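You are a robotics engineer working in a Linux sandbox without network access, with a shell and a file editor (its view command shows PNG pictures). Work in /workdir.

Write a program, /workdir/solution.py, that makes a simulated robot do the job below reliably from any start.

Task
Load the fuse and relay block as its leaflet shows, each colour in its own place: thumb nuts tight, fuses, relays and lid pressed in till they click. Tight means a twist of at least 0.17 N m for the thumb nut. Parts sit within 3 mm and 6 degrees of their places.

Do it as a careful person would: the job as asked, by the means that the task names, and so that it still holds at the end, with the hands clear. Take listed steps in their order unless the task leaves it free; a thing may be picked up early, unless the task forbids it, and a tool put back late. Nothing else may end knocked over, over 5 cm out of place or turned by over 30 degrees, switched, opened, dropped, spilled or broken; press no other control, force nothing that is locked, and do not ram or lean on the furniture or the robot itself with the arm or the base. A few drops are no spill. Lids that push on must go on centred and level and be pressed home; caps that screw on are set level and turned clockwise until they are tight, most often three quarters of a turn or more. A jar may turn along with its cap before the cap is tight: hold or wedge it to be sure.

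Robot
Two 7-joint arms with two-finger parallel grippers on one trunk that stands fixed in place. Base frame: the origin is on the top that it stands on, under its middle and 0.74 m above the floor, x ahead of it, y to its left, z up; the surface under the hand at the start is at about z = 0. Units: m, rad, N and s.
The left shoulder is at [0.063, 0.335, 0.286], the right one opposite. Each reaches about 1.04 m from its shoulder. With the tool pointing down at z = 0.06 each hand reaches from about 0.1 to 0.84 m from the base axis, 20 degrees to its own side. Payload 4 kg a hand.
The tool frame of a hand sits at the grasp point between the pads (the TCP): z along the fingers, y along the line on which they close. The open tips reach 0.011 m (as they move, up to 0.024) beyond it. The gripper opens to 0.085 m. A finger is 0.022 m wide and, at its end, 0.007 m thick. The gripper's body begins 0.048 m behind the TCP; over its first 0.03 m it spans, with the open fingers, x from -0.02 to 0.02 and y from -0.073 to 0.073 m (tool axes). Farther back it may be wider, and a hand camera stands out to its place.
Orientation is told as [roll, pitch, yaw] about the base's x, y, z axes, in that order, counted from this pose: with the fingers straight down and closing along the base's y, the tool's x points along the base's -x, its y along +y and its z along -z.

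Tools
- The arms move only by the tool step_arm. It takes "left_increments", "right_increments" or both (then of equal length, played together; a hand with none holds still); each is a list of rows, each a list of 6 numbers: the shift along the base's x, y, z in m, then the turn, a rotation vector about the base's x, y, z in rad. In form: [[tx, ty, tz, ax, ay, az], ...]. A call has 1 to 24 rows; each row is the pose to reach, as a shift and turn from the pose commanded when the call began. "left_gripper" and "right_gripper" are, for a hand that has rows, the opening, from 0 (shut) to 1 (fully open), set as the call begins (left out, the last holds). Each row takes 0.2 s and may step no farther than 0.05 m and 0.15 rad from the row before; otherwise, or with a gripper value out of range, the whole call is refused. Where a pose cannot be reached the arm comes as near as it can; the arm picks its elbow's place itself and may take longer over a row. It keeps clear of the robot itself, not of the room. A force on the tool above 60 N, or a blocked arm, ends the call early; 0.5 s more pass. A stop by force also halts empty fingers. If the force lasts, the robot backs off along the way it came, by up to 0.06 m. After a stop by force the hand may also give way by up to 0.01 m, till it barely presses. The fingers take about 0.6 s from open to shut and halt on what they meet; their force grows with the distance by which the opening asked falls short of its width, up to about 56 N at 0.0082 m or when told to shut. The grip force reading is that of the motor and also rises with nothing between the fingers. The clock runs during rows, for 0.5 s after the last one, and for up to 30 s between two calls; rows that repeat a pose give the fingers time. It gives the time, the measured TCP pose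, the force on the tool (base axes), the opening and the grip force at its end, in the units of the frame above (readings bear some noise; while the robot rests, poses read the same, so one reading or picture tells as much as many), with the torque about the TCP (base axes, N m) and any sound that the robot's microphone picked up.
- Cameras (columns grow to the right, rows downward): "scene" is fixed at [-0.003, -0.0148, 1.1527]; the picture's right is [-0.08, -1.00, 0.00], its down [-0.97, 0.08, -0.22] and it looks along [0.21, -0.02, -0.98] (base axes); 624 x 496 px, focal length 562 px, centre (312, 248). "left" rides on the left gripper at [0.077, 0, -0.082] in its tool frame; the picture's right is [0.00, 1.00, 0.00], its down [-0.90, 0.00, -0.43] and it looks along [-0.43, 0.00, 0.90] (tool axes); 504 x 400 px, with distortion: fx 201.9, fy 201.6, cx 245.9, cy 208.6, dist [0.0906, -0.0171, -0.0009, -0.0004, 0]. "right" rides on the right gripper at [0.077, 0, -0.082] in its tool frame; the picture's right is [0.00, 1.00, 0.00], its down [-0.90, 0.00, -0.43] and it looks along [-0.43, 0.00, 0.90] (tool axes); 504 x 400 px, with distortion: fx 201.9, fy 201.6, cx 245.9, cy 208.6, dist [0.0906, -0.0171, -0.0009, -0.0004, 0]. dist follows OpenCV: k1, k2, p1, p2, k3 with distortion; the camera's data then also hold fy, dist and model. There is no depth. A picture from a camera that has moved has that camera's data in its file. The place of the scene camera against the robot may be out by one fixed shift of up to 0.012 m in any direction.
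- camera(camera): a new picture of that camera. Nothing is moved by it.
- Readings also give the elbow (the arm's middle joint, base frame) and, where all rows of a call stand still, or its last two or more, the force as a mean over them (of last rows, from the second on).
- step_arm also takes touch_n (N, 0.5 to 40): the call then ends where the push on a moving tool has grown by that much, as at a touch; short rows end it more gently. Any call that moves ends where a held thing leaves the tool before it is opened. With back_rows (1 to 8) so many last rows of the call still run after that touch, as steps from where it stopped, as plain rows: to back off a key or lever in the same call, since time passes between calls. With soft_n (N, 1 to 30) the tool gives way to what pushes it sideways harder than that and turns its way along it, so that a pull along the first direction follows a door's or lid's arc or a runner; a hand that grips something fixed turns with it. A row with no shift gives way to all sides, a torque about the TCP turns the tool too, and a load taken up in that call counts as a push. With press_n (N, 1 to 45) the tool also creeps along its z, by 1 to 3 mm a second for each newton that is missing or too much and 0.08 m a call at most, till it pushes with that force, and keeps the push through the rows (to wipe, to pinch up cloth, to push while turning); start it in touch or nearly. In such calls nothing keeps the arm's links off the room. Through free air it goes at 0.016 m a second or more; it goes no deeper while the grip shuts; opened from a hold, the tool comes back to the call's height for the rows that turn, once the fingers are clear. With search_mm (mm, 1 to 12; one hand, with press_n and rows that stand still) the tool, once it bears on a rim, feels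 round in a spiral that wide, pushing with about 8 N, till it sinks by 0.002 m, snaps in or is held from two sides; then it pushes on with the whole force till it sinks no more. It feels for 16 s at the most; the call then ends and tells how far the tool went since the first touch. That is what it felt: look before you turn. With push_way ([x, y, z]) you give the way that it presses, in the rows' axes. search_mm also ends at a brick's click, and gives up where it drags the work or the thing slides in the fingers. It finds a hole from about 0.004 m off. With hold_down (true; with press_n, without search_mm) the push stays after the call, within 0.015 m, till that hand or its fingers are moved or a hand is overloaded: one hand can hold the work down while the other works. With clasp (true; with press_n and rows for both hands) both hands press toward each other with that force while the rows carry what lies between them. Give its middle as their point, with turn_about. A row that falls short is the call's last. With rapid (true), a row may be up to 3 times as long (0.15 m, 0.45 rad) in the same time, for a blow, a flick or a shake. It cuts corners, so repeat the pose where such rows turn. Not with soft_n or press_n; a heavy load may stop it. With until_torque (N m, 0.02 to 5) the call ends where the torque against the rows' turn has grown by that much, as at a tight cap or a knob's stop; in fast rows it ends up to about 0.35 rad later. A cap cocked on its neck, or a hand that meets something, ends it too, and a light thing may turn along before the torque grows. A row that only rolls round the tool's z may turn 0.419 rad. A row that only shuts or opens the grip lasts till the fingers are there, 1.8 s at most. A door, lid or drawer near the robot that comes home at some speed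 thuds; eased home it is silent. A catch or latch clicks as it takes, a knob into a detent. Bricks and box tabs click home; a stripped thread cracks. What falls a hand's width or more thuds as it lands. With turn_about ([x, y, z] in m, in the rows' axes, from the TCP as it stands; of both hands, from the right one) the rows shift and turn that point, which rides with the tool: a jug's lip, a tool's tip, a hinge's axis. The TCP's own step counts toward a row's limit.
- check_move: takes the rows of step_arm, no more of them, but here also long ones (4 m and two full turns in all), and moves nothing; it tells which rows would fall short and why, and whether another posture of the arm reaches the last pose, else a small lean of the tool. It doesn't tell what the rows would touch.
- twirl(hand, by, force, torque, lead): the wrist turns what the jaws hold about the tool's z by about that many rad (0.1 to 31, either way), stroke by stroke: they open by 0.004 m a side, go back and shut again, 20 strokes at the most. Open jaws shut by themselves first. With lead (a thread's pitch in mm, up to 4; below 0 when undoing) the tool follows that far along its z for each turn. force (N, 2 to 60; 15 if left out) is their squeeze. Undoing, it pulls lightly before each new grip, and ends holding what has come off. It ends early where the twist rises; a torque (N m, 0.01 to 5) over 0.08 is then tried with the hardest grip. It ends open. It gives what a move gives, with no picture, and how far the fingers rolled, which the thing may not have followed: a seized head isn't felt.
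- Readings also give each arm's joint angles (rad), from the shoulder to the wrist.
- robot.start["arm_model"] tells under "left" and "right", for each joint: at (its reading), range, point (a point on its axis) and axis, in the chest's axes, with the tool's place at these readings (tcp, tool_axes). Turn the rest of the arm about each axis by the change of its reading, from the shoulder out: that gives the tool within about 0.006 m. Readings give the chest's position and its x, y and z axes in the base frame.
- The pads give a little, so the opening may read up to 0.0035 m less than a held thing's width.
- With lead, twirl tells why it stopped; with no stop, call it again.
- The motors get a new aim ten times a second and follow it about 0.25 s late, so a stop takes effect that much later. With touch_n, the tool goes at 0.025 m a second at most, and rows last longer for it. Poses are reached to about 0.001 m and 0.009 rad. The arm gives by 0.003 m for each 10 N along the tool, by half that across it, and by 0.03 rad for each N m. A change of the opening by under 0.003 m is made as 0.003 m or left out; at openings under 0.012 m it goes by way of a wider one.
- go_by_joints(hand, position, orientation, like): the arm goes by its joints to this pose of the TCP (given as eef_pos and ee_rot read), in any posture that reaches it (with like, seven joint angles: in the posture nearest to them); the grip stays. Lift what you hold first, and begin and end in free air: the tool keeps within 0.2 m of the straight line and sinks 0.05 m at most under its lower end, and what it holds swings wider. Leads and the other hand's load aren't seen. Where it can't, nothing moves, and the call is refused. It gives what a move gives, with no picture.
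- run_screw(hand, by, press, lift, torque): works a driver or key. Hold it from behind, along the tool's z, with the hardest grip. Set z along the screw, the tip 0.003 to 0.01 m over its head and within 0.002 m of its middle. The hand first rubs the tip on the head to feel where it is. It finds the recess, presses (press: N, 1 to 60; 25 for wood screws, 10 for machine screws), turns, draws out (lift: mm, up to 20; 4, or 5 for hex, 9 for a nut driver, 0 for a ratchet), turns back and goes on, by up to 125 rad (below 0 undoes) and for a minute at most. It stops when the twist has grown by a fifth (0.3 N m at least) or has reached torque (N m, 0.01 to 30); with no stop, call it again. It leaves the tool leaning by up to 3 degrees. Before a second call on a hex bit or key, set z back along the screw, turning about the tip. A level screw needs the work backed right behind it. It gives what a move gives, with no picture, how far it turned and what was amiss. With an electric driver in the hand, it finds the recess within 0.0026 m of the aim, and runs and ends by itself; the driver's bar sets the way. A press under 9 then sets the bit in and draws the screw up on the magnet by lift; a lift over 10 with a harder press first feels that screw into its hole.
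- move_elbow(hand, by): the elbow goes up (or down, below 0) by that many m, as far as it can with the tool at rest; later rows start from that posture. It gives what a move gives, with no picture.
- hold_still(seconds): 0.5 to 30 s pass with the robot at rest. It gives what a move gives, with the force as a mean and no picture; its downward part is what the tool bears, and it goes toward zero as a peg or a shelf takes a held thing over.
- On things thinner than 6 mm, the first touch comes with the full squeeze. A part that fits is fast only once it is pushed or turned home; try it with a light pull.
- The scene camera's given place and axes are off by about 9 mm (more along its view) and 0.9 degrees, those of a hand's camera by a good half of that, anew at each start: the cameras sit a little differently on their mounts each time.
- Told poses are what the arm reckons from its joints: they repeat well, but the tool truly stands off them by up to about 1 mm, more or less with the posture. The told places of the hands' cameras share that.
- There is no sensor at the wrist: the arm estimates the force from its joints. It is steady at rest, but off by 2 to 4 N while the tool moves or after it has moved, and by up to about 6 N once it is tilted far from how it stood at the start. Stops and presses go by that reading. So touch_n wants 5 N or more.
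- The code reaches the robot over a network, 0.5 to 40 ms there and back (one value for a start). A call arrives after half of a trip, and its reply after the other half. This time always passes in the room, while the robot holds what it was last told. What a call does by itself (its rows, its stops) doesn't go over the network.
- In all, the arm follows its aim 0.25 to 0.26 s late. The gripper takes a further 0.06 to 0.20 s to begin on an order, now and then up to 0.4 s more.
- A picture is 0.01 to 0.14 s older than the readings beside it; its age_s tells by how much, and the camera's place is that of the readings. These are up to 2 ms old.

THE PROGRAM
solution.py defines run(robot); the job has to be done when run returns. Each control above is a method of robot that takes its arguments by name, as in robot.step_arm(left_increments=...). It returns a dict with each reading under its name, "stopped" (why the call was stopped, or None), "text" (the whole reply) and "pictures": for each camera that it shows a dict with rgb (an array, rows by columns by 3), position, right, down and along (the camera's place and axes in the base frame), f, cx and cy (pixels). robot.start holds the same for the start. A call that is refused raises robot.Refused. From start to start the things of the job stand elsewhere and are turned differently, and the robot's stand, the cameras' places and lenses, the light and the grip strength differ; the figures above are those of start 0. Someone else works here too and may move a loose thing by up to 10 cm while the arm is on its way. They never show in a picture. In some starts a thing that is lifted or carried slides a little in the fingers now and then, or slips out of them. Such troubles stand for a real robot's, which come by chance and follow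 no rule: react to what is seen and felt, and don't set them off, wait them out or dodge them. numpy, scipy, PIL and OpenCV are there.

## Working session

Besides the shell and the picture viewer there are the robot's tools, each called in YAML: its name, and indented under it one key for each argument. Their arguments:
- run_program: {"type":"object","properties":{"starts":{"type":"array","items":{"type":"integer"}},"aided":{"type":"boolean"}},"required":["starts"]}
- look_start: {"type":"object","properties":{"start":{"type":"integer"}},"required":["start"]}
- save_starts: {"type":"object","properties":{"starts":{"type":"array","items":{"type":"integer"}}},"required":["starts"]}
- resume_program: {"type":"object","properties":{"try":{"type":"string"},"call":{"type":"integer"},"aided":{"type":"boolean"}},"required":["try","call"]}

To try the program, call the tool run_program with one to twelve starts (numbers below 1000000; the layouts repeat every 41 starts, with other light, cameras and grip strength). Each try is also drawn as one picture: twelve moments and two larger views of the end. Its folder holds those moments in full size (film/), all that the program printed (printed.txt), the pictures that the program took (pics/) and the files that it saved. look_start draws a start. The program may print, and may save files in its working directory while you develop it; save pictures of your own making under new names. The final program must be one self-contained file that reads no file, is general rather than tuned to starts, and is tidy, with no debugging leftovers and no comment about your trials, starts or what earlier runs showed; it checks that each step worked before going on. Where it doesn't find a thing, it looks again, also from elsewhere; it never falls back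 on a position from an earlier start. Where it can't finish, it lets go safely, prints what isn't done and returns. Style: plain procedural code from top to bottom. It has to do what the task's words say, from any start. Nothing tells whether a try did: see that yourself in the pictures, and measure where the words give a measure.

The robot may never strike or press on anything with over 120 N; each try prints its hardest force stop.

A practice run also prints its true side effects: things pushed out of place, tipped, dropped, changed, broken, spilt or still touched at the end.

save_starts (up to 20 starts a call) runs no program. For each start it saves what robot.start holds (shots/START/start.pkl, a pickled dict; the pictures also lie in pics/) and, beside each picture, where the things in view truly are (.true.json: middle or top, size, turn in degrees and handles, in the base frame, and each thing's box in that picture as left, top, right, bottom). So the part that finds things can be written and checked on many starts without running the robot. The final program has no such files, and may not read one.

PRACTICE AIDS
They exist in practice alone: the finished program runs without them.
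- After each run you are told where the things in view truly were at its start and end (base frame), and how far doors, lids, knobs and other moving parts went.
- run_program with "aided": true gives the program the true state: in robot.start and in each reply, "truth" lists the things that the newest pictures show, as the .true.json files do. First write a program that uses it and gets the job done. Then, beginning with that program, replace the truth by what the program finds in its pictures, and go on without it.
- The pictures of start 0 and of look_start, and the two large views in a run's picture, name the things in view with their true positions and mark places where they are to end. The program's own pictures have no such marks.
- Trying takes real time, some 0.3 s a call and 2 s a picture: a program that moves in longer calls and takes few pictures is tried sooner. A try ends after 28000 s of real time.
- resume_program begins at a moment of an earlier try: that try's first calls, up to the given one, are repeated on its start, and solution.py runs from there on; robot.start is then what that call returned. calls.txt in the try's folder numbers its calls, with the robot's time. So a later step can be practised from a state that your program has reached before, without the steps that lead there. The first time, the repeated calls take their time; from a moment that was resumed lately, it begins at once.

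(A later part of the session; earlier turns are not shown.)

```bash
cd /workdir && cat src/70_handling.py src/80_fitting.py src/90_run.py
```

```text
# ---------------------------------------------------------------- taking things and setting them down

def lose(part, near, dropped=False):
    part.update(pose=None, near=near, dropped=dropped or part["dropped"], laid_out=False)


def hard_to_read(part):
    """Whether a thing leans or lies on something, so that its pose is less sure."""
    position, rotation = part["pose"]
    if part["kind"] == "lid":
        return position[2] > PROPPED_LID_Z
    return support_at(position) >= DECK_Z or np.abs(rotation[2]).max() < 0.97


def close_ups(robot, target, count, distances=(0.19, 0.25)):
    """Pictures of a place from nearby, from ways that differ."""
    circle = np.radians(np.arange(0, 360, 30)) + RANDOM.uniform(0, 0.5)
    bearing, elevation, spin, distance = combinations(circle, np.radians([50, 65, 80]), [0, np.pi], distances)
    candidates = looking_at(target, distance, bearing, elevation, spin)
    points = plane((target, np.eye(3)), 0.04, 0.04, 0.02).reshape(-1, 3)
    poses = {hand: free_for_looking(hand, candidates) for hand in HANDS}
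    quality = {hand: np.sqrt(sight_quality(poses[hand], points) + 1e-4).mean(1) / (1 + strain(hand, poses[hand]))
               for hand in HANDS if len(poses[hand][0])}
    if not quality:
        return []
    hand, views = max(quality, key=lambda name: np.sort(quality[name])[-12:].sum()), []
    ways = unit(chain(poses[hand], (CAMERA_IN_TOOL, CAMERA_AXES))[0] - target)
    for _ in range(count + 2):
        k = int(quality[hand].argmax())
        quality[hand] *= ramp(length(ways - ways[k]), 0, 0.8)
        if len(views) < count and reach_out(robot, hand, pick_out(poses[hand], k), FULL_OPENING):
            views.append(snap(robot, hand))
    return views


def find_again(part, views):
    """Finds a small thing that may have been shoved a little; if the views don't show it, it is left where it was."""
    known, part["pose"] = part["pose"], None
    search([part], views, known[0], (0.06, 0.06), (0.009, 0.02))
    if not part["pose"] or length(part["pose"][0] - known[0]) < 0.004:
        part["pose"] = known


def look_closer(robot, part):
    """Takes a close look at a thing and, if it has fallen, at what it may have hit."""
    views = close_ups(robot, part["pose"][0], 3)
    for other in others_near(part, part["pose"][0], 0.08 * part["dropped"]):
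        if not other["done"] and other["kind"] not in SEARCH_HEIGHTS:
            find_again(other, views)
    pose, _, fill = fit_thing(part, views, part_boxes(part)[0][0])
    if fill > 0.3:
        part["pose"] = pose
    elif fill < -0.1:
        lose(part, part["pose"][0])


def look_for(robot, part):
    """Looks for a thing that isn't where it was: close by, and then all over the top."""
    heights = SEARCH_HEIGHTS.get(part["kind"], (0.009, 0.02, 0.03, 0.054))
    near, unsure = part.pop("near", None), part["dropped"]
    if near is not None and part["kind"] == "lid":
        views = close_ups(robot, near * [1, 1, 0] + 0.08 * Z, 5, (0.27, 0.32))
        propped = lid_by_handle(part, views, near)
        if propped and propped[0][2] > PROPPED_LID_Z:
            part["pose"] = propped
        else:
            search([part], views, near, (0.28, 0.28), heights)
    elif near is not None:
        near = near * [1, 1, 0] + (support_at(near) + 0.015) * Z
        search([part], close_ups(robot, near, 3), near, (0.17, 0.17), heights)
    if not part["pose"]:
        for hand in HANDS:
            park(robot, hand)
        middle, unsure = block["left"][0] + TOP_MIDDLE, True
        search([part], survey(robot, middle, (0.36, 0.66), 0.006), middle, (0.39, 0.59), heights, FAINT)
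    if part["pose"] and unsure and part["kind"] != "lid":
        look_closer(robot, part)


def still_there(part, view):
    """Checks a thing's pose in a close view, and improves it. A poor view doesn't count against a
    thing that has been looked for once and found in the same place."""
    pose, fill = refit(part, view, part["pose"])
    if part["kind"] == "lid" and hard_to_read(part) and fill > 0.04:
        return True
    if part["kind"] in PLUGS and abs(pose[1][2, 2]) < 0.8:
        end_for_end, other_fill = refit(part, view, chain(pose, (PIN_LENGTH * Z, UPSIDE_DOWN)))
        if other_fill > max(fill + 0.12, 0.45):
            part["pose"] = end_for_end
            return False
    shift, angle = gap_between(pose, part["pose"])
    doubted = part.pop("doubted", None)
    if fill > 0.04 and shift < 0.005 + spread_for(part["kind"])[0] / 20 and angle < 0.25:
        part["pose"] = pose
    elif doubted is None or length(doubted - part["pose"][0]) > 0.005:
        part["doubted"] = part["pose"][0]
        lose(part, part["pose"][0])
    return part["pose"] is not None


def rise(robot, hand, height, width=None):
    return go_straight(robot, hand, shifted(tool_pose(hand), height * Z), width, pace=0.02)


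def lower(robot, hand, goal, pace=0.003):
    """Lowers the hand to the goal, or till it touches something. Gives how far it stayed above the goal."""
    go_straight(robot, hand, goal, pace=pace, touch_n=7)
    return tool_pose(hand)[0][2] - goal[0][2]


def still_held(robot, hand):
    """Checks the grip. If the thing is gone, it is marked as lost and the hand is drawn up."""
    if -0.0045 < opening(hand) - held[hand]["width"] < 0.004:
        return True
    lose(held.pop(hand)["part"], tool_pose(hand)[0], dropped=True)
    rise(robot, hand, HOVER, opening(hand) + 0.015)
    return False


def take(robot, part, plan):
    """Goes over a thing, looks at it again, and lifts it. Tells whether it is in the hand."""
    hand, wide, goal = plan["hand"], plan["width"] + 2 * plan["gap"], tools_for(part["pose"], plan)
    if not reach_out(robot, hand, shifted(goal, HOVER * Z), wide, goal) or not still_there(part, snap(robot, hand)):
        return False
    goal = tools_for(part["pose"], plan)
    setbacks.append((hand, goal))
    if room((goal[0][None], goal[1][None]), wide, obstacles(part))[0] < -0.001:
        return False
    go_straight(robot, hand, shifted(goal, HOVER * Z))
    if lower(robot, hand, goal) > 0.003:
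        rise(robot, hand, HOVER)
        lose(part, part["pose"][0])
        return False
    if now["stopped"]:
        rise(robot, hand, 0.001)
    set_fingers(robot, hand, 0)
    position, rotation = invert((plan["position"], plan["rotation"]))
    position = position + (goal[0] - tool_pose(hand)[0]) @ goal[1] * [1, 0, 1]
    held[hand] = {"part": part, "pose": (position, rotation), "width": plan["width"],
                  "lay": plan["spot"][1] if "spot" in plan else part["pose"][1]}
    part.update(dropped=hard_to_read(part), pose=None, laid_out=False)
    if not still_held(robot, hand):
        return False
    if go_straight(robot, hand, shifted(tool_pose(hand), 0.012 * Z), pace=0.004, touch_n=25) and still_held(robot, hand):
        let_go(robot, hand, plan["gap"])
        lose(part, part["pose"][0], dropped=True)
    if hand in held:
        rise(robot, hand, HOVER - 0.012)
        if still_held(robot, hand):
            setbacks.pop()
    return hand in held


def carry(robot, hand, goal, height):
    """Takes the held thing to so high over the tool pose given. Tells whether it got there."""
    there = travel(robot, hand, shifted(goal, height * Z), None, goal)
    return still_held(robot, hand) and there


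def let_go(robot, hand, gap):
    """Opens the fingers and draws them up; the thing is taken to be where the hand had it."""
    entry = held.pop(hand)
    entry["part"]["pose"] = chain(tool_pose(hand), entry["pose"])
    set_fingers(robot, hand, opening(hand) + 2 * gap)
    rise(robot, hand, HOVER)


def set_down(robot, hand, spot):
    """Lays the held thing on the top and sees how it has come to lie. Tells whether the hand is empty."""
    part, goal = held[hand]["part"], chain(spot, invert(held[hand]["pose"]))
    if not carry(robot, hand, goal, HOVER):
        return hand not in held
    lower(robot, hand, shifted(goal, 0.0003 * Z))
    let_go(robot, hand, 0.006)
    part["dropped"] |= length(spot[1][2] * [0, 1, 1] if part["kind"] in PLUGS else spot[1][2, :2]) > 0.1
    part["pose"] = spot
    if part["dropped"]:
        lose(part, spot[0])
    else:
        still_there(part, snap(robot, hand))
    part["laid_out"] = True
    return True


def put_aside(robot, hand):
    """Lays the held thing on a free spot, turned as near to its usual way as the grip allows."""
    entry = held[hand]
    part, grip = entry["part"], dict(zip(("position", "rotation"), invert(entry["pose"])))
    points = bare_spots(part)
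    spot, yaws = combinations(np.arange(len(points)), np.arange(12) * np.pi / 6)
    poses = resting(part["kind"], points[spot, 0], points[spot, 1], about_z(yaws) @ entry["lay"])
    tools = tools_for(poses, grip)
    cost = strain(hand, tools) + 3 * length(poses[0] - tool_pose(hand)[0]) + tightness(room(tools, entry["width"] + 0.012, obstacles()))
    for k in np.argsort(cost)[:40:8]:
        if hand in held:
            set_down(robot, hand, pick_out(poses, k))
    if hand in held:
        lower(robot, hand, shifted(tool_pose(hand), -tool_pose(hand)[0][2] * Z))
        let_go(robot, hand, 0.006)
        lose(part, part["pose"][0], dropped=True)


def lay_out(robot, part, seat):
    """Moves a thing to where it can be taken for fitting; where the grip would be awkward, it is first
    pushed clear. Tells whether there was a way to try."""
    plan = staging_plan(part, seat)
    if not plan:
        return False
    awkward = plan["gap"] < 0.008 or (plan["endwise"] and part["kind"] == "fuse") or part["tries"] > 6
    if awkward and part["tries"] % 3 and support_at(part["pose"][0]) < DECK_Z and nudge(robot, part):
        return True
    if take(robot, part, plan) and not set_down(robot, plan["hand"], plan["spot"]):
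        put_aside(robot, plan["hand"])
    return True


def nudge(robot, part):
    """Pushes a thing that no grip can take toward open space. Tells whether there was a way to try."""
    plan = nudge_plan(part)
    if plan:
        hand, start, stroke = plan
        if reach_out(robot, hand, shifted(start, HOVER * Z), 0.0, start):
            if lower(robot, hand, start) < 0.002:
                go_straight(robot, hand, shifted(start, stroke), pace=0.003, touch_n=9)
            way = tool_pose(hand)[0] - start[0]
            go_straight(robot, hand, shifted(tool_pose(hand), -0.003 * unit(stroke)))
            rise(robot, hand, HOVER)
            lose(part, part["pose"][0] + way, dropped=True)
            setbacks.append((hand, start))
    return bool(plan)
# ---------------------------------------------------------------- fitting things into the block

def seat_pose(frame, place_in_block, height, flip=0.0):
    x, y, yaw = place_in_block
    return chain(frame, (np.array([x, y, height]), about_z(yaw + flip)))


def push(robot, hand, home):
    """Presses down ever harder, giving way sideways so that nothing jams, till something has
    snapped in with the tool at the height given. Tells whether it has."""
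    for force in (15, 24, 32, 39, 45, None):
        if force:
            step(robot, hand, np.zeros((10, 6)), press_n=force, soft_n=2, push_way=[0, 0, -1])
        else:
            step(robot, hand, np.outer(np.arange(1, 4) * -0.001, [0, 0, 1, 0, 0, 0]))
        proud = tool_pose(hand)[0][2] - home
        if now["snapped"] and abs(proud) < 0.003:
            return True
        if now["stopped"] or proud < -0.003:
            break
    return False


def ease_off(robot, hand):
    """Takes the push off the tool."""
    for _ in range(4):
        force = now[hand + "_contact_force"][2]
        if force > 5:
            step(robot, hand, [[0, 0, force / 3200, 0, 0, 0]])


def press_in(robot, hand, part, home):
    """Presses a fuse, relay or lid that stands in its place home with the shut fingertips, if need be
    with the other hand too. Tells whether it has snapped in."""
    top = home[0] + (part_outline(part["kind"])[:, 2].max() + tip_reach(0) - 0.001) * Z
    for hand in (hand, OTHER[hand], hand):
        tools = np.array([top] * 2), home[1] @ about_z(np.array([0, np.pi])) @ TOOL_DOWN
        cost = strain(hand, tools) + 0.2 * length(turn_of(tools[1] @ tool_pose(hand)[1].T))
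        goal = pick_out(tools, cost.argmin())
        if np.isfinite(cost.min()) and reach_out(robot, hand, shifted(goal, 0.03 * Z), 0.0, goal):
            proud = lower(robot, hand, shifted(goal, -0.004 * Z)) - 0.004
            stands = now["stopped"] and -0.002 < proud < 0.011
            done = stands and push(robot, hand, top[2])
            ease_off(robot, hand)
            rise(robot, hand, 0.03)
            if done or not stands:
                return bool(done)
    return False


def tighten(robot, hand, height):
    """Runs the held thumb nut down its stud till, after two turns or more, the twist has twice risen to the torque
    asked. Each round begins at this height, which keeps the fingertips off the main fuse. Tells whether it is tight."""
    start, wide = tool_pose(hand)[0] * [1, 1, 0] + height * Z, held[hand]["width"] + 0.012
    rolled = stops = misses = 0
    for _ in range(12):
        rolled += note(robot.twirl(hand=hand, by=12, force=15, torque=NUT_TORQUE, lead=NUT_PITCH_MM)).get("fingers rolled", 0)
        stops = stops + 1 if rolled > 4 * np.pi and "rose to the torque" in (now["stopped"] or "") else 0
        misses = misses + 1 if opening(hand) < 0.012 else 0
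        if stops == 2 or misses == 3:
            break
        if misses:
            set_fingers(robot, hand, wide)
        lower(robot, hand, (start, tool_pose(hand)[1]))
    return stops == 2


def feel_way_in(robot, hand, goal):
    """Lowers the held thing into its place, feeling round where it bears on a rim. Pins are pushed on
    into their contacts, and a nut is let centre itself on its stud. Tells whether the thing is in."""
    kind = held[hand]["part"]["kind"]

    def short():
        return tool_pose(hand)[0][2] - goal[0][2]

    def settle():
        if kind == "thumb nut":
            step(robot, hand, np.zeros((6, 6)), press_n=7, soft_n=2)
        elif kind in PLUGS and 0.0015 < short() < 0.008:
            go_straight(robot, hand, shifted(tool_pose(hand), -(short() + 0.004) * Z), pace=0.0015, touch_n=13)

    if lower(robot, hand, shifted(goal, (ENTRY[kind] + 0.006) * Z)) > 0.002:
        return False
    lower(robot, hand, goal, 0.0015)
    settle()
    if short() > (0.0022 if kind == "thumb nut" else 0.003):
        step(robot, hand, np.zeros((2, 6)), press_n=9, search_mm=4, push_way=[0, 0, -1])
        settle()
    return short() < 0.0035 or now["snapped"]


def set_in(robot, hand, place_in_block, flip):
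    """Takes the held thing to its place in the block and makes it fast there. Tells whether it is."""
    part = held[hand]["part"]
    kind = part["kind"]
    home = seat_pose(block[hand], place_in_block, HOME_Z[kind], flip)
    pressed = chain(home, invert(held[hand]["pose"]))
    goal, height = shifted(pressed, (LET_GO_Z[kind] - HOME_Z[kind]) * Z), HOVER + (0.02 if kind == "lid" else 0)
    if not carry(robot, hand, goal, height):
        return False
    now["snapped"] = False
    if not feel_way_in(robot, hand, goal):
        setbacks.append((hand, goal))
        ease_off(robot, hand)
        rise(robot, hand, height)
        still_held(robot, hand)
        return False
    if not still_held(robot, hand):
        return False
    done = kind == "main fuse" or (kind == "lid" and push(robot, hand, pressed[0][2]))
    ease_off(robot, hand)
    if kind == "thumb nut":
        done = tighten(robot, hand, goal[0][2])
    let_go(robot, hand, 0.0035)
    if not done and kind != "thumb nut":
        done = press_in(robot, hand, part, home)
    if done:
        part.update(pose=home, done=True)
    else:
        lose(part, home[0], dropped=True)
    return done


def fit_one(robot, kind, colour, place_in_block):
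    """Fits a thing of this kind and colour at this place. Tells whether it is fast there."""
    seat = seat_pose(block["left"], place_in_block, LET_GO_Z[kind])
    good = grips(kind)["value"].max() - (4.2 if kind == "fuse" else 2.2)
    setbacks.clear()
    for _ in range(40):
        loose = [part for part in parts if (part["kind"], part["colour"]) == (kind, colour) and not part["done"]]
        for part in loose:
            if not part["pose"] and ("near" in part or not any(other["pose"] for other in loose)):
                look_for(robot, part)
        options = [(part, direct_plans(part, seat)) for part in loose if part["pose"]]
        if not options:
            continue
        part, plans = max(options, key=lambda option: (option[1][0]["value"] if option[1] else -9) - option[0]["tries"]
                          + 20 * (option[0]["laid_out"] or option[0]["dropped"]))
        part["tries"] += 1
        if part["tries"] == 1 and kind != "lid" and may_lean(part, part["pose"]):
            look_closer(robot, part)
            continue
        if hard_to_read(part):
            plans = []
        if (not plans or plans[0]["value"] < good - 1.5 * part["laid_out"]) and lay_out(robot, part, seat):
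            continue
        if not plans:
            if not nudge(robot, part):
                make_room(robot, part)
        elif take(robot, part, plans[0]):
            if set_in(robot, plans[0]["hand"], place_in_block, plans[0]["turn"]):
                return True
            if plans[0]["hand"] in held:
                put_aside(robot, plans[0]["hand"])
    return False


def make_room(robot, part):
    """Moves the nearest loose neighbour of a thing that can't be got at; without one, the thing is seen afresh."""
    others = [other for other in parts if other is not part and other["pose"] and not other["done"]
              and other["kind"] != "rack" and length(other["pose"][0] - part["pose"][0]) < 0.06 + spread_for(other["kind"])[0]]
    for other in sorted(others, key=lambda other: length(other["pose"][0] - part["pose"][0])):
        if lay_out(robot, other, seat_pose(block["left"], (0, 0, 0), LET_GO_Z[other["kind"]] + 0.06)) or nudge(robot, other):
            if not other["pose"]:
                look_for(robot, other)
            return
    lose(part, part["pose"][0])
# ---------------------------------------------------------------- the job

def add_parts(sorts):
    added = [{"kind": kind, "colour": colour, "pose": None, "tries": 0, "dropped": False, "laid_out": False, "done": False}
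             for kind, colour in sorts]
    parts.extend(added)
    return added


def find_and_calibrate(robot):
    """Finds the block and calibrates both hands' cameras on it. Gives the pictures taken, or None."""
    views = [view_of(name, picture) for name, picture in robot.start["pictures"].items()]
    fixtures["unseen"] = [box(flat_pose(0.75, 0, 0), (0, 0, 0), (0.25, 0.8, 0.15))]
    for hand in HANDS:
        park(robot, hand)
    guess = find_block(views + [snap(robot, "scene")])
    if guess is None:
        guess = find_block(survey(robot, 0.3 * X, (0.15, 0.4), 0.02))
    if guess is None:
        return None
    del fixtures["unseen"]
    set_block_boxes(guess)
    set_leaflet_boxes(usual_board(guess))
    fixtures["wall"] = [box(guess, TOP_MIDDLE + (TOP_HALF[0] + 0.1) * X, (0.1, 1, 1))]
    views = []
    for hand in HANDS:
        taken = calibrate(robot, hand, guess) or calibrate(robot, hand, guess)
        park(robot, hand)
        if not taken:
            return None
        views += taken
    rotation = Rotation.from_matrix([block[hand][1] for hand in HANDS]).mean().as_matrix()
    block.update({hand: (block[hand][0], rotation) for hand in HANDS})
    set_block_boxes(block["left"])
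    return views


def take_stock(robot, views):
    """Finds racks, lid, leaflet and parts. Gives the leaflet's colours, or None."""
    middle = block["left"][0] + TOP_MIDDLE
    views = views + survey(robot, middle, (0.36, 0.66), 0.006)
    board = find_leaflet(views)
    for kind, colour, count in (("rack", "wood", 2), ("lid", "grey", 1)):
        search(add_parts([(kind, colour)] * count), views, middle, (0.39, 0.59), SEARCH_HEIGHTS[kind])
    small = ([("main fuse", "orange")] + [("thumb nut", "red")] * 2 + [("fuse", colour) for colour in FUSE_COLOURS * 2]
             + [("relay", colour) for colour in RELAY_COLOURS * 2])
    search(add_parts(small), views, middle, (0.39, 0.59), (0.009, 0.02), FAINT)
    return read_leaflet(robot, board)


def load_block(robot):
    """Goes through the leaflet's steps, striking each off the list of what is undone."""
    views = find_and_calibrate(robot)
    colours = views and take_stock(robot, views)
    if not colours:
        print("The leaflet could not be read." if views else "The block was not found.")
        return
    steps = ([("main fuse", "orange", (*np.mean(STUDS, 0), np.pi / 2))] + [("thumb nut", "red", (*stud, 0)) for stud in STUDS]
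             + [("fuse", colour, (*pocket, np.pi / 2)) for colour, pocket in zip(colours, FUSE_POCKETS)]
             + [("relay", colour, (*pocket, 0)) for colour, pocket in zip(colours[len(FUSE_POCKETS):], RELAY_POCKETS)]
             + [("lid", "grey", (0, 0, np.pi / 2))])
    undone[:] = [f"{colour} {kind}" for kind, colour, _ in steps]
    for kind, colour, place_in_block in steps:
        if not fit_one(robot, kind, colour, place_in_block):
            return
        undone.pop(0)


def withdraw(robot):
    """Lays down whatever the hands still hold, and takes them away."""
    for hand in list(held):
        put_aside(robot, hand)
    for hand in HANDS:
        park(robot, hand)


def run(robot):
    for state in (now, shoulder, mount, white, block, fixtures, parts, setbacks, held):
        state.clear()
    undone[:] = ["the whole job"]
    note(robot.start)
    for hand in HANDS:
        points = robot.start["arm_model"][hand]["point"]
        shoulder[hand] = np.array([*points[0][:2], points[1][2]]) + robot.start["chest position"]
    for stage in (load_block, withdraw):
        try:
            stage(robot)
        except Exception as trouble:
            print(f"Gave up on {stage.__name__}: {trouble!r}")
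    print("Not done: " + ", ".join(undone) if undone else "The block is loaded and its lid is on.")
```

```bash
cd /workdir && cat src/45_block.py src/50_shapes.py src/60_leaflet.py
```

```text
# ---------------------------------------------------------------- the block, and calibration on it

def flat_pose(x, y, yaw):
    return np.array([x, y, 0.0]), about_z(yaw)


def deck_drawing(cell, yaw):
    """The block from above, light with dark pockets, and the mask of its deck."""
    points = plane(flat_pose(0, 0, -yaw), 0.142, 0.142, cell / 2)
    x, y = points[..., 0], points[..., 1]
    drawing = np.ones(x.shape, np.float32)
    for px, py, half_x, half_y in POCKETS + [(*np.mean(STUDS, 0), 0.0125, 0.038)]:
        drawing[(abs(x - px) < half_x) & (abs(y - py) < half_y)] = 0
    deck = (abs(x) < DECK_HALF[0]) & (abs(y) < DECK_HALF[1])
    return cv2.blur(drawing, (3, 3))[::2, ::2], deck[::2, ::2].astype(np.float32)


def match_deck(view, pose, reach, cell, yaws):
    """Where the deck fits best within reach of the pose: (fit, position, yaw from the pose's)."""
    points = plane(shifted(pose, POCKET_RIM_Z * Z), reach[0] + 0.142, reach[1] + 0.142, cell)
    pixels = project(view, points)
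    seen = sample(unhidden(view).astype(np.float32), pixels)
    light = sample(view["rgb"].min(2).astype(np.float32), pixels)
    light = (light - cv2.blur(light * seen, (25, 25)) / (cv2.blur(seen, (25, 25)) + 1e-3)) * seen
    best = (0, pose[0], 0)
    for yaw in yaws:
        drawing, deck = deck_drawing(cell, yaw)
        drawing = (drawing - cv2.blur(drawing * deck, (25, 25)) / (cv2.blur(deck, (25, 25)) + 1e-3)) * deck
        energy = cv2.matchTemplate(light * light, deck, cv2.TM_CCORR) + 50 * deck.sum()
        fit = cv2.matchTemplate(light, drawing, cv2.TM_CCORR) / np.sqrt(energy * (drawing ** 2).sum())
        row, column = np.unravel_index(fit.argmax(), fit.shape)
        if fit.max() > best[0]:
            best = (fit.max(), points[row + len(deck) // 2, column + len(deck) // 2] - POCKET_RIM_Z * Z, yaw)
    return best


def find_block(views):
    found = [match_deck(view, flat_pose(0.35, 0, 0), (0.25, 0.45), 0.003, np.radians(np.arange(-180, 180, 6)))
             + (view["name"] in HANDS,) for view in views]
    fit, position, yaw, _ = max(found, key=lambda entry: entry[0] + 0.1 * entry[3])
    return (position, about_z(yaw)) if fit > 0.5 else None


def pocket_rims():
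    """Points on the pockets' rims, and the ways that lead from them out onto the deck."""
    points, ways = [], []
    for x, y, half_x, half_y in POCKETS:
        for side in (-1, 1):
            for share in np.linspace(-0.7, 0.7, 2 if half_y < 0.01 else 5):
                points.append((x + side * half_x, y + share * half_y, POCKET_RIM_Z))
                ways.append(side * X)
            for share in np.linspace(-0.7, 0.7, 5):
                points.append((x + share * half_x, y + side * half_y, POCKET_RIM_Z))
                ways.append(side * Y)
    return np.array(points), np.array(ways)


def find_edges(view, image, points, ways, reach):
    """Looks along each way for the steepest rise of the image near its point, which lies on a level edge.
    Gives the pixels found, the edges' normals and the image's values before and after the rise."""
    pixels = project(view, points)
    along = unit(project(view, points + 1e-4 * np.cross(ways, Z)) - pixels)
    normals = along[:, ::-1] * [1, -1]
    normals *= np.sign(((project(view, points + 1e-4 * ways) - pixels) * normals).sum(1))[:, None]
    steps = np.arange(-reach - 1.25, reach + 1.3, 0.25)
    values = sample(image, pixels[:, None] + steps[:, None] * normals[:, None], cv2.INTER_CUBIC)
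    rise = values[:, 8:] - values[:, :-8]
    each, k = np.arange(len(points)), rise[:, 1:-1].argmax(1) + 1
    before, at, after = rise[each, k - 1], rise[each, k], rise[each, k + 1]
    fraction = np.clip((before - after) / np.minimum(2 * (before - 2 * at + after), -1e-6), -1, 1)
    found = pixels + (steps[k + 4] + fraction / 4)[:, None] * normals
    return found, normals, values[each, k], values[each, k + 8]


def rim_measures(view, pose, reach):
    """The pockets' rims as the view shows them: (points in the block's frame, pixels, normals)."""
    points, ways = pocket_rims()
    world, outward = place(pose, points), ways @ pose[1].T
    pixels, normals, dark, light = find_edges(view, view["rgb"][..., 2].astype(np.float32), world, outward, reach)
    toward = unit(eye(view)[0] - world)
    free = sample(cv2.erode(unhidden(view), np.ones((9, 9)), borderValue=0), pixels, cv2.INTER_NEAREST)
    good = (dark < 0.75 * light) & (light - dark > 15) & (free > 0) & ((toward * outward).sum(1) < 0.75 * toward[:, 2])
    return points[good], pixels[good], normals[good]


def rim_misfit(view, measures, pose, camera=None):
    return ((project(view, place(pose, measures[0]), camera) - measures[1]) * measures[2]).sum(1)


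def moved(pose, change):
    return pose[0] + change[..., :3], turn(change[..., 3:]) @ pose[1]


def measure_block(view, pose):
    """Locks on to the pockets in one view. Gives their measures, or None if they don't fit."""
    fit, position, yaw = max((match_deck(view, shifted(pose, height * Z), (0.04, 0.04), 0.001, np.radians(np.arange(-4, 5, 2)))
                              for height in np.arange(-5, 6) * 0.005), key=lambda match: match[0])
    pose = position, about_z(yaw) @ pose[1]
    for reach in (4, 3, 2, 1.5):
        measures = rim_measures(view, pose, reach)
        if fit < 0.35 or len(measures[0]) < 60:
            return None
        result = least_squares(lambda change: rim_misfit(view, measures, moved(pose, change)), np.zeros(6),
                               loss="soft_l1", f_scale=0.3, x_scale=1e-3)
        pose = moved(pose, result.x)
    return measures if np.median(np.abs(result.fun)) < 0.4 else None


def fit_mount(hand, sights, guess):
    """Finds the camera's mounting and the block's pose that explain all views of the pockets."""
    def misfit(x):
        return np.concatenate([rim_misfit(view, measures, flat_pose(*x[:3]), eye(view, x[3:]))
                               for view, measures in sights])

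    start = np.r_[guess[0][:2], turn_of(guess[1])[2], np.zeros(6)]
    result = least_squares(misfit, start, loss="soft_l1", f_scale=0.3, x_scale=1e-3)
    block[hand], mount[hand] = flat_pose(*result.x[:3]), result.x[3:]
    bare = place(block[hand], np.array([(x, -0.008, DECK_Z) for x in np.linspace(-0.06, 0.06, 25)]))
    deck = np.median([np.median(sample(view["rgb"], project(view, bare)), 0) for view, _ in sights], 0)
    white[hand] = 150 / deck
    for view, _ in sights:
        view.pop("free", None)
    return np.median(np.abs(result.fun)) < 0.6


def set_block_boxes(pose):
    fixtures["block"] = [box(pose, (0, 0, 0), (0.081, 0.121, 0.037)), box(pose, (0, 0, 0), (*DECK_HALF, DECK_Z)),
                         box(pose, (0, 0, 0), (0.012, 0.141, 0.007)),
                         box(pose, (*np.mean(STUDS, 0), 0), (0.0125, 0.038, PLINTH_Z)),
                         box(pose, (0, 0, 0), (0.004, 0.135, 0.01))]


def calibrate(robot, hand, guess):
    """Looks at the block from ways as different as can be reached, and fits the camera to it."""
    circle = np.radians(np.arange(0, 360, 30))
    bearings, spins = combinations(circle, circle)
    poses = looking_at(guess[0] + DECK_Z * Z, 0.21, bearings, np.radians(60), spins)
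    usable = (strain(hand, poses) < 1.2) & (clearance(hand, poses, hand_balls(FULL_OPENING), obstacles()) > 0.03)
    chosen = []
    while usable.any() and len(chosen) < 14:
        apart = sum(-1 / (0.1 + length(turn_of(poses[1] @ poses[1][k].T))) ** 2
                    - 0.1 / (0.1 + length(poses[1][:, 2] - poses[1][k, 2])) ** 2 for k in chosen)
        chosen.append(int(np.argmax(np.where(usable, apart - 0.3 * strain(hand, poses), -np.inf))))
        usable[chosen[-1]] = False
    twists, sights = arm_terms(hand, poses)[:, 5], []
    way = -np.sign(arm_terms(hand, tool_pose(hand))[5]) or 1
    for k in sorted(chosen[:8], key=lambda k: way * twists[k]) + chosen[8:]:
        if travel(robot, hand, pick_out(poses, k), FULL_OPENING):
            view = snap(robot, hand)
            measures = measure_block(view, guess)
            sights += [(view, measures)] if measures else []
        if len(sights) >= 8 and fit_mount(hand, sights, guess):
            return [view for view, _ in sights]
    return []
# ---------------------------------------------------------------- shapes and colours

def mesh(pieces):
    """Upright prisms as corners, edges, and the signs with which the edges run round the faces."""
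    points, edges, faces = [], [], []
    for middle, half, sides in pieces:
        k = np.arange(sides)
        angles = (k + 0.5) * 2 * np.pi / sides
        ring = np.stack([np.cos(angles), np.sin(angles), 0 * k], 1) / (np.cos(np.pi / 4) if sides == 4 else 0.99)
        low, high = len(points) + k, len(points) + sides + k
        edges += [*zip(low, np.roll(low, -1)), *zip(high, np.roll(high, -1)), *zip(low, high)]
        points += [*((ring - Z) * half + middle), *((ring + Z) * half + middle)]
        one = np.eye(sides)
        faces.append(np.block([[one, -one, np.roll(one, 1, 1) - one], [np.repeat(np.eye(3)[:2], sides, 1)]]))
    return np.array(points) / 1000, np.array(edges), block_diag(*faces)


def part_boxes(part):
    return [box(part["pose"], np.divide(middle, 1000), np.divide(half, 1000))
            for layer in SHAPES[part["kind"]] for middle, half, _ in layer[1]]


@functools.cache
def meshes(kind):
    return [mesh(pieces) for _, pieces in SHAPES[kind]]


@functools.cache
def part_outline(kind):
    """Points along the edges of a kind of thing."""
    return np.concatenate([np.linspace(points[a], points[b], int(length(points[a] - points[b]) / 0.02) + 1, False)
                           for points, edges, _ in meshes(kind) for a, b in edges])


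def resting(kind, x, y, rotation, support=0.0):
    """The poses in which a thing, so turned, lies on a level support."""
    lowest = (part_outline(kind) @ rotation[..., 2, :, None])[..., 0].min(-1)
    return np.stack(np.broadcast_arrays(x, y, support - lowest), -1), rotation


def ramp(value, none, full):
    return np.clip((value - none) / (full - none), 0, 1)


def tints(rgb):
    """Hue in degrees, saturation and brightness."""
    a, b = rgb[..., 0] - (rgb[..., 1] + rgb[..., 2]) / 2, (rgb[..., 1] - rgb[..., 2]) * 0.866
    light = (rgb[..., 0] + rgb[..., 1] + rgb[..., 2]) / 3
    return np.degrees(np.arctan2(b, a)), np.hypot(a, b) / (light + 0.05), light


def of_hue(colour, hue):
    middle, spread, _ = HUES[colour]
    return ramp(np.abs((hue - middle + 180) % 360 - 180), 2 * spread, spread)


def share_of(colour, rgb):
    """How far each pixel of an evenly lit picture has this colour, from 0 to 1."""
    hue, saturation, light = tints(rgb)
    green = rgb[..., 1] - (rgb[..., 0] + rgb[..., 2]) / 2
    if colour in HUES:
        return of_hue(colour, hue) * ramp(saturation * np.maximum(light, 1), 0.2 if colour == "green" else 0.1, HUES[colour][2])
    if colour == "mat":
        return ramp(np.abs(hue - 128), 55, 35) * ramp(green / (light + 0.05), 0.04, 0.08) * ramp(saturation, 0.4, 0.28)
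    dull = ramp(saturation * np.minimum(light, 1), 0.25, 0.12)
    if colour == "black":
        return dull * ramp(green, 0.11, 0.02) * ramp(light, 1.7, 1.3)
    if colour == "dark":
        return ramp(light, 0.85, 0.6)
    if colour == "steel":
        return dull * ramp(green / (light + 0.05), 0.11, 0.03) * ramp(light, 0.5, 0.8)
    if colour in ("grey", "paper"):
        return dull * ramp(green / (light + 0.05), 0.13, 0.075)
    if colour == "pins":
        return np.maximum(share_of("brass", rgb), ramp(np.abs(hue - 85), 45, 30) * ramp(saturation, 0.2, 0.4))
    warm = ramp(np.abs(hue - (45 if colour == "brass" else 25)), 40, 22) * ramp(saturation, 0.1, 0.4)
    wood = (colour == "brass") * ramp(np.abs(hue - 32), 11, 7) * ramp(np.abs(saturation - 0.42), 0.25, 0.17)
    return np.maximum(warm, ramp(light, 1.35, 1.7) if colour == "brass" else ramp(light, 1.25, 1.5)) * (1 - wood)


def glare(rgb):
    """How far each pixel is bleached, so that it tells nothing of a colour."""
    _, saturation, light = tints(rgb)
    return ramp(light, 1.15, 1.35) * ramp(saturation, 0.35, 0.2)


def evenly_lit(view):
    """The picture with its colour cast and shadows taken out: the mat has a brightness of 1."""
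    if "even" not in view:
        rgb = view["rgb"] * (white[view["name"]] / 117).astype(np.float32)
        small = cv2.resize(rgb, None, fx=0.25, fy=0.25, interpolation=cv2.INTER_AREA)
        mat = share_of("mat", small)
        light = ((cv2.GaussianBlur(small.mean(2) * mat, (0, 0), 7) + 0.0085)
                 / (cv2.GaussianBlur(mat, (0, 0), 7) + 0.01))
        view["even"] = rgb / cv2.resize(light, rgb.shape[1::-1])[..., None]
    return view["even"]
# ---------------------------------------------------------------- the leaflet

def usual_board(frame):
    slope = turn(-LEAFLET_SLOPE * Y)
    return chain(frame, (0.2 * X + LEAFLET_LENGTH / 2 * slope[:, 0], slope))


def find_leaflet(views):
    """The pose of the leaflet's board, which leans behind the block; its stand becomes a fixture."""
    fixtures.pop("leaflet", None)
    guess = usual_board(block["left"])
    lower_half = place(guess, np.array([(x, y, 0) for x in (-0.15, -0.1, -0.05) for y in np.linspace(-0.22, 0.22, 7)]))
    chosen = sum([best_views(views, lower_half[lower_half @ Y * side > guess[0][1] * side], 3, sight_blockers())
                  for side in (-1, 1)], [])
    score = scorer({"kind": "leaflet", "colour": "paper"}, chosen, guess, 0.3, sight_blockers())
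    spread = np.diag([0.012, 0.012, 0, 0, 0, 0.04])[[0, 1, 5]]
    board = improve(score, moved(guess, RANDOM.normal(size=(200, 3)) @ spread * 2), spread)[0]
    set_leaflet_boxes(board)
    return board


def set_leaflet_boxes(board):
    half = np.array([LEAFLET_LENGTH, LEAFLET_WIDTH]) / 2 + 0.003
    foot = board[0] - LEAFLET_LENGTH / 2 * board[1][:, 0], board[1] @ turn(LEAFLET_SLOPE * Y)
    fixtures["leaflet"] = [box(board, (0, 0, -0.047), (*half, 0.05)), box(foot, (0.11, 0, 0), (0.1, half[1], 0.012))]


def plan_colours(view, board):
    """Finds the leaflet's drawing of the loaded block from above, and reads the colour in each pocket."""
    cell = 0.0008
    rgb, plain = sight_of(view, plane(board, LEAFLET_LENGTH / 2, LEAFLET_WIDTH / 2, cell), [])
    vivid = np.minimum(tints(rgb)[1], 0.5) * plain
    spots, best = POCKETS + [(*np.mean(STUDS, 0), 0.011, 0.036)], (0.45, None)
    for scale, yaw in itertools.product(np.arange(0.3, 0.56, 0.015), np.radians([-3, -1.5, 0, 1.5, 3])):
        points = plane(flat_pose(0, 0, -yaw), *DECK_HALF, cell / scale)
        patches = [(np.abs(points[..., :2] - spot[:2]) < spot[2:]).all(2) for spot in spots]
        drawing = np.sum(patches, 0, np.float32)
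        fit = cv2.matchTemplate(vivid, drawing, cv2.TM_CCOEFF_NORMED)
        fit *= cv2.matchTemplate(1 - plain, np.ones_like(drawing), cv2.TM_CCORR) < 0.5
        row, column = np.unravel_index(fit.argmax(), fit.shape)
        window = slice(row, row + points.shape[0]), slice(column, column + points.shape[1])
        if fit.max() > best[0]:
            best = fit.max(), np.array([np.median(rgb[window][patch], 0) for patch in patches[:-1]])
    if best[1] is None:
        return None
    hue, saturation, _ = tints(best[1])
    colours = []
    for pockets, stock in ((slice(0, 8), FUSE_COLOURS * 2), (slice(8, None), RELAY_COLOURS * 2)):
        likeness = np.array([ramp(saturation, 0.2, 0.08) if colour == "black" else ramp(saturation, 0.08, 0.2)
                             * ramp(np.abs((hue - HUES[colour][0] + 180) % 360 - 180), 45, 10) for colour in stock]).T[pockets]
        rows, chosen = linear_sum_assignment(-likeness)
        if likeness[rows, chosen].min() < 0.4:
            return None
        colours += [stock[k] for k in chosen]
    return colours


def read_leaflet(robot, board):
    """The colours that the leaflet asks for, pocket by pocket; None if no picture shows them."""
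    corner = place(board, np.array([[-0.3 * LEAFLET_LENGTH, -LEAFLET_WIDTH / 3, 0]]))[0]
    facing = np.arctan2(board[1][1, 2], board[1][0, 2])
    for distance in (0.17, 0.21, 0.15, 0.26):
        bearing, elevation, spin = combinations(facing + np.array([0, -0.5, 0.5]), np.radians([62, 50, 40]), [0, np.pi])
        for hand in sorted(HANDS, key=lambda name: length(shoulder[name] - corner)):
            poses = free_for_looking(hand, looking_at(corner, distance, bearing, elevation, spin))
            slant = length(unit(chain(poses, (CAMERA_IN_TOOL, CAMERA_AXES))[0] - corner) - board[1][:, 2])
            for k in np.argsort(slant + strain(hand, poses))[:2]:
                if reach_out(robot, hand, pick_out(poses, k), FULL_OPENING):
                    colours = plan_colours(snap(robot, hand), board)
                    if colours:
                        return colours
    return None
```

```bash
cd /workdir && cat src/55_fit.py
```

```text
# ---------------------------------------------------------------- finding things

def sight_of(view, points, blockers):
    """The colours that a view shows at these points, and whether they are in plain sight."""
    position, rotation = eye(view)
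    pixels = project(view, points)
    plain = sample(unhidden(view), pixels, cv2.INTER_NEAREST) * ((points - position) @ rotation[:, 2] > 0.01)
    low = np.minimum(points.reshape(-1, 3).min(0), position)
    high = np.maximum(points.reshape(-1, 3).max(0), position)
    for a_box in blockers:
        span = np.abs(a_box[1]) @ a_box[2]
        if (a_box[0] + span > low).all() and (a_box[0] - span < high).all():
            plain[plain > 0] = ~crosses(position, points[plain > 0], a_box)
    return sample(evenly_lit(view), pixels), plain.astype(np.float32)


def on_to_the_top(view, points):
    """Where the sight lines through these points end."""
    origin = eye(view)[0]
    return origin + (points - origin) * (origin[2] / np.maximum(origin[2] - points[..., 2:], 0.01))


def in_line_with(view, points, boxes):
    """Where the sight lines through these points meet one of the boxes, before or behind them."""
    origin, ends = eye(view)[0], on_to_the_top(view, points)
    return np.any([crosses(origin, ends, (*a_box[:2], a_box[2] + 0.002)) for a_box in boxes], 0)


def grey_behind(view, points, rgb, part=None):
    """Where a grey pixel may just as well belong to the block, the robot, the leaflet, the lid or the room."""
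    origin, ends = eye(view)[0], on_to_the_top(view, points)
    on_deck = place(invert(block[view["name"]]), origin + (ends - origin) * (1 - DECK_Z / origin[2]))
    x, y = on_deck[..., 0], on_deck[..., 1]
    on_light = (np.abs(x) < DECK_HALF[0] - 0.003) & (np.abs(y) < DECK_HALF[1] - 0.003) & (rgb.mean(-1) < 0.75)
    for px, py, half_x, half_y in POCKETS + [(*np.mean(STUDS, 0), 0.016, 0.042)]:
        on_light &= (np.abs(x - px) > half_x + 0.002) | (np.abs(y - py) > half_y + 0.002)
    return ~on_top(ends, 0) | (~on_light & in_line_with(view, points, sight_blockers(part, ("lid",))))


def sharpness(view, points):
    """1 for a point seen from straight above at 0.2 m, less from farther off or aslant."""
    toward = eye(view)[0] - points
    return 0.2 * toward[..., 2] / (toward * toward).sum(-1)


def overlay(views, points, colours):
    """For each colour, its share at these points as all the views show it together."""
    sums, total = dict.fromkeys(colours, np.zeros(points.shape[:-1], np.float32)), 1e-3
    for view in views:
        rgb, plain = sight_of(view, points, sight_blockers())
        weight = plain * np.clip(sharpness(view, points), 0, 0.7).astype(np.float32) ** 3
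        weight *= 1 - 0.9 * glare(rgb)
        total = total + weight
        for colour in colours:
            share = share_of(colour, rgb) * weight
            if colour in ("black", "grey"):
                share[share > 0] *= ~grey_behind(view, points[share > 0], rgb[share > 0])
            sums[colour] = sums[colour] + share
    return {colour: sums[colour] / total for colour in colours}


def best_views(views, points, count, blockers):
    """The views that show these points best, from ways that differ."""
    middle = points.mean(0)
    scores = np.array([sight_of(view, points, blockers)[1].mean() ** 2 * min(sharpness(view, middle), 1.2) for view in views])
    ways, chosen = unit(np.array([eye(view)[0] for view in views]) - middle), []
    while len(chosen) < count and scores.max() > 0.01:
        chosen.append(views[scores.argmax()])
        scores *= ramp(length(ways - ways[scores.argmax()]), 0, 0.7)
    return chosen


def scorer(part, views, screen, half, blockers, support=0.0, by_pins=False):
    """Makes a function that tells, for poses of a thing, how much of the right colour less how much of
    the wrong colour its outline holds, and the outline's area. Both are reckoned on a screen near it.
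    A relay is nearly a cube: where it may lie on any side, it is told by its pins, however thin they look."""
    cell, sheets = half / 70, []
    points = plane(screen, half, half, cell)
    twins = [part_boxes(other)[0] for other in others_near(part, screen[0], np.inf) if other["colour"] == part["colour"]]
    racks = [part_boxes(other)[0] for other in parts if other["kind"] == "rack" and other["pose"]]
    for view in views:
        rgb, plain = sight_of(view, points, blockers)
        shares = [share_of(layer[0] or part["colour"], rgb) for layer in SHAPES[part["kind"]]]
        shares[1:] = [share * (1 - glare(rgb) * grey_behind(view, points, rgb, part)) for share in shares[1:]]
        maps = [(share - 0.5) * plain for share in shares]
        maps[1:] = [0.7 * layer * (1 - shares[0] * (layer < 0)) for layer in maps[1:]]
        if part["colour"] in ("black", "grey"):
            maps[0] *= ~((maps[0] > 0) & grey_behind(view, points, rgb, part))
        if part["colour"] in HUES:
            hue, saturation, _ = tints(rgb)
            pale = 0.4 * of_hue(part["colour"], hue) * ramp(saturation, 0.04, 0.09) - 0.1
            maps[0] += glare(rgb) * np.maximum(pale * plain - maps[0], 0)
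        if part["kind"] == "main fuse":
            maps[0] -= 0.4 * plain * share_of("wood", rgb) * in_line_with(view, points, racks)
        if part["kind"] == "thumb nut":
            maps[0] += shares[1] * np.maximum(0.25 * plain - maps[0], 0)
        if by_pins:
            pins = cv2.morphologyEx(shares[1], cv2.MORPH_TOPHAT, np.ones((15, 15)))
            maps[0] += pins * np.maximum(-0.1 * plain - maps[0], 0)
            maps[1] = plain * (pins - 0.2 * (1 - shares[0]))
        if part["kind"] == "fuse":
            maps[1] *= ~((maps[1] > 0) & grey_behind(view, points, rgb, part))
        maps[0] *= ~((maps[0] > 0) & in_line_with(view, points, twins))
        sums = [(np.cumsum(layer, 1) - layer / 2).astype(np.float32) for layer in maps]
        toward = (eye(view)[0] - screen[0]) @ screen[1]
        sheets.append((toward, sums, min(abs(toward[2]) / (toward @ toward), 7)))
    along = (np.arange(8 if half < 0.1 else 24)[:, None] + 0.5) / (8 if half < 0.1 else 24)

    def score(poses):
        right = area = 0
        for layer, (corner_points, edges, faces) in enumerate(meshes(part["kind"])):
            world = place(poses, corner_points)
            world[..., 2] = np.maximum(world[..., 2], support)
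            local = (world - screen[0]) @ screen[1]
            for origin, sums, weight in sheets:
                flat = origin[:2] + (local[..., :2] - origin[:2]) * origin[2] / (origin[2] - local[..., 2:])
                flat = np.clip(flat[..., ::-1] / cell + 70, 0, 140).astype(np.float32)
                start, way = flat[:, edges[:, 0]], flat[:, edges[:, 1]] - flat[:, edges[:, 0]]
                pixels = (start[:, :, None] + along.astype(np.float32) * way[:, :, None]).reshape(len(flat), -1, 2)
                inside = (sample(sums[layer], pixels).reshape(len(flat), len(edges), -1).mean(2) * way[..., 1]) @ faces.T
                sizes = ((start[..., 0] + way[..., 0] / 2) * way[..., 1]) @ faces.T
                worth = weight * (2100 / (np.abs(sizes).sum(1) + 250) if layer and by_pins else 1)
                right = right + worth * (inside * np.sign(sizes)).sum(1)
                area = area + worth * np.abs(sizes).sum(1) * (0.35 if layer else 0.5)
        scale = cell ** 2 / sum(sheet[2] for sheet in sheets)
        return right * scale, area * scale

    return score


def improve(score, poses, spread, keep=(8, 4, 2, 1), settle=None):
    """Climbs from the best of the poses by ever smaller random changes. The spread is a matrix whose
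    rows are the changes allowed, each a shift and a turn. Gives the best pose, its score and its fill."""
    settle = settle or (lambda tried: tried)
    weights, poses = np.log(8.5 / np.arange(1, 9)), settle(poses)
    for stage, count in enumerate(keep):
        poses = pick_out(poses, np.argsort(-score(poses)[0])[:count])
        count = len(poses[0])
        for size in 0.78 ** np.arange(3 * stage, 3 * stage + (3 if count > 1 else 5)):
            changes = RANDOM.normal(size=(count, 16, len(spread))) @ spread * size
            changes = np.concatenate([changes, -changes], 1)
            tried = moved((np.repeat(poses[0], 32, 0), np.repeat(poses[1], 32, 0)), changes.reshape(-1, 6))
            best = np.argsort(-score(settle(tried))[0].reshape(count, 32))[:, :8]
            poses = settle(moved(poses, weights @ changes[np.arange(count)[:, None], best] / weights.sum()))
    right, area = score(poses)
    return pick_out(poses, 0), right[0], right[0] / max(area[0], 1e-9)


def support_at(position):
    """The height of what lies under a place: the top, a rack, the lid or the block."""
    boxes = fixtures["block"][1::2] + [part_boxes(part)[0] for part in parts if part["kind"] in ("rack", "lid") and part["pose"]]
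    return max([0] + [middle[2] + half[2] for middle, rotation, half in boxes
                      if (np.abs((position - middle) @ rotation) < half)[:2].all()])


def others_near(part, position, reach):
    return [other for other in parts if other is not part and other["pose"] and 0.012 < length(other["pose"][0] - position) < reach]


def neighbours(part, position):
    return sight_blockers(part) + [part_boxes(other)[0] for other in others_near(part, position, 0.07)]


def spread_for(kind):
    size = length(part_outline(kind)).max()
    return size, np.diag([0.002 + size / 50] * 3 + [0.003 / size + 0.02] * 3)


def may_lean(part, pose):
    outline = place(pose, part_outline(part["kind"]))
    return any(box_distance(outline, a_box).min() < 0.004 for a_box in sight_blockers(part) + obstacles(part))


def fit_thing(part, views, position, reach=0.004):
    """The pose of a thing whose body is near a position: (pose, score, fill). It lies in its usual way, unless it fits
    clearly better on another side, standing in a slot or leaning on a neighbour."""
    kind = part["kind"]
    size, spread = spread_for(kind)
    support = support_at(position) if size < 0.1 else 0
    position = np.r_[position[:2], max(position[2], support + 0.009)]
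    blockers = neighbours(part, position)
    views = best_views(views, position + corners(size * np.array([0.6, 0.6, 0.1])), 4, blockers)
    if not views:
        return None, 0, 0
    score = scorer(part, views, (position, np.eye(3)), 1.5 * size + 0.022 + reach, blockers, support,
                   by_pins=kind == "relay" and part.get("dropped"))

    def resting_at(level):
        return lambda poses: resting(kind, poses[0][:, 0], poses[0][:, 1], poses[1], level)

    def lying_on(sides, level):
        dx, dy, yaw, side = combinations([-reach, 0, reach], [-reach, 0, reach], np.arange(24) * np.pi / 12, range(len(sides)))
        bodies = position + np.stack([dx, dy, 0 * dx], 1), about_z(yaw) @ sides[side]
        return improve(score, chain(bodies, (-meshes(kind)[0][0].mean(0), UPRIGHT)), spread[[0, 1, 5]], settle=resting_at(level))

    fits = [(1.0, lying_on(SIDES[kind][:1], support))]
    if size < 0.1 and fits[0][1][2] > (-0.15 if part.get("dropped") else 0.1):
        fits.append((0.95 if part.get("dropped") else 0.86, lying_on(SIDES[kind][1:], support)))
        if support or may_lean(part, fits[0][1][0]):
            starts = joined(*[moved(fit[0], RANDOM.normal(size=(150, 6)) @ spread * 2) for _, fit in fits])
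            fits.append((0.86, improve(score, starts, spread[[0, 1, 3, 4, 5]], settle=resting_at(support))))
        if support and kind in PLUGS:
            fits.append((1.0, lying_on(UPRIGHT[None], support - PIN_LENGTH)))
        if support == DECK_Z and kind in PLUGS:
            fits.append((0.95, lying_on(UPSIDE_DOWN[None], POCKET_FLOOR_Z)))
    pose, right, fill = max(fits, key=lambda entry: entry[0] * entry[1][1])[1]
    if size < 0.1:
        around = score((pose[0] + about_z(np.arange(8) * np.pi / 4) @ X * 0.026, np.repeat([pose[1]], 8, 0)))
        blend = max(np.sort(around[0] / np.maximum(around[1], 1e-9))[-3], 0)
        right, fill = right * (1 - blend), fill - blend
    return pose, right, fill


def refit(part, view, guess):
    """A thing's pose by a single close view, with its tilt as guessed. Gives the pose and its fill."""
    size, spread = spread_for(part["kind"])
    position, rotation = guess
    spread = spread[[0, 1] if part["kind"] == "thumb nut" and abs(rotation[2, 2]) > 0.95 else [0, 1, 5]]
    score = scorer(part, [view], (position, np.eye(3)), 1.5 * size + 0.02, neighbours(part, position),
                   support_at(position) if size < 0.1 else 0)
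    starts = moved(guess, RANDOM.normal(size=(60, len(spread))) @ spread)
    return improve(score, starts, spread * 0.6, (3, 2, 1, 1))[::2]


def peaks(share, points, size, count):
    """The patches of this size in a map that stand out most from their surroundings: (strength, middle)."""
    cells = int(size / length(points[0, 1] - points[0, 0])) | 1
    full = cv2.GaussianBlur(cv2.blur(share, (cells, cells)) - cv2.blur(share, (4 * cells + 1,) * 2), (0, 0), cells / 6)
    full, found = full * on_top(points), []
    while len(found) < count and full.max() > 0.12:
        row, column = np.unravel_index(full.argmax(), full.shape)
        found.append((full.max(), points[row, column]))
        cv2.circle(full, (int(column), int(row)), int(1.3 * cells), 0, -1)
    return found


def on_top(points, margin=0.015):
    local = place(invert(block["left"]), points) - TOP_MIDDLE
    return (np.abs(local[..., :2]) < TOP_HALF - margin).all(-1)


def search(wanted, views, middle, half, heights, least=0.3):
    """Gives poses to those of the wanted things that the views show within a rectangle; a coloured thing needs
    the least fill given. Where two kinds share a colour, a patch of it goes to the kind that fits it better."""
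    sorts = sorted({(part["kind"], part["colour"]) for part in parts for other in wanted if part["colour"] == other["colour"]})
    grids = [plane((middle * [1, 1, 0] + height * Z, np.eye(3)), *half, 0.003) for height in heights]
    maps, found = [overlay(views, points, {colour for _, colour in sorts}) for points in grids], []
    for kind, colour in sorts:
        size = 0.8 * np.sort(np.ptp(meshes(kind)[0][0], axis=0))[1]
        alike = [part for part in parts if part["colour"] == colour]
        spots = [peak for points, shares in zip(grids, maps) for peak in peaks(shares[colour], points, size, len(alike) + 1)]
        taken = [part["pose"][0] for part in alike if part["pose"]]
        for _, spot in sorted(spots, key=lambda peak: -peak[0]):
            if all(length(spot - other) > size for other in taken):
                taken.append(spot)
                stand_in = {"kind": kind, "colour": colour, "dropped": any(part.get("dropped") for part in alike)}
                found.append((*fit_thing(stand_in, views, spot), kind, colour))
    taken = [part["pose"][0] for part in parts if part["pose"]]
    for pose, _, fill, kind, colour in sorted(found, key=lambda entry: -entry[1]):
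        if (fill > (least if colour in HUES else 0.3) and on_top(pose[0], spread_for(kind)[0] / 3)
                and all(length(pose[0] - other) > 0.017 for other in taken)):
            taken.append(pose[0])
            for part in [p for p in wanted if (p["kind"], p["colour"], p["pose"]) == (kind, colour, None)][:1]:
                part["pose"] = pose


def lid_by_handle(part, views, near):
    """The pose of a lid that may lie tilted, as its dark handle tells it; None if no handle with a lid round it is seen."""
    grids = [plane((near * [1, 1, 0] + height * Z, np.eye(3)), 0.18, 0.18, 0.003) for height in np.arange(0.06, 0.15, 0.02)]
    spots = [peak for points in grids for peak in peaks(overlay(views, points, ["dark"])["dark"], points, 0.015, 3)]
    yaw, along = combinations(np.arange(12) * np.pi / 12, [-0.02, 0, 0.02])
    found = [(0, None)]
    for _, spot in sorted(spots, key=lambda peak: -peak[0])[:12]:
        score = scorer({"kind": "handle", "colour": "dark"}, views, (spot, np.eye(3)), 0.09, sight_blockers())
        handle, _, fill = improve(score, (spot + along[:, None] * (about_z(yaw) @ Y), about_z(yaw)),
                                  np.diag([0.004, 0.004, 0.006, 0.15, 0.15, 0.1]), (8, 4, 2, 1, 1))
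        pose = chain(handle, (-HANDLE_Z * Z, np.eye(3)))
        if fill > 0.2 and pose[1][2, 2] > 0.6 and place(pose, part_outline("lid"))[:, 2].min() > -0.03:
            right, area = scorer(part, views, (pose[0], np.eye(3)), 0.25, sight_blockers())(pick_out(pose, None))
            found += [(fill + right[0] / area[0], pose)] * bool(right[0] > 0.2 * area[0])
    return max(found, key=lambda entry: entry[0])[1]
```

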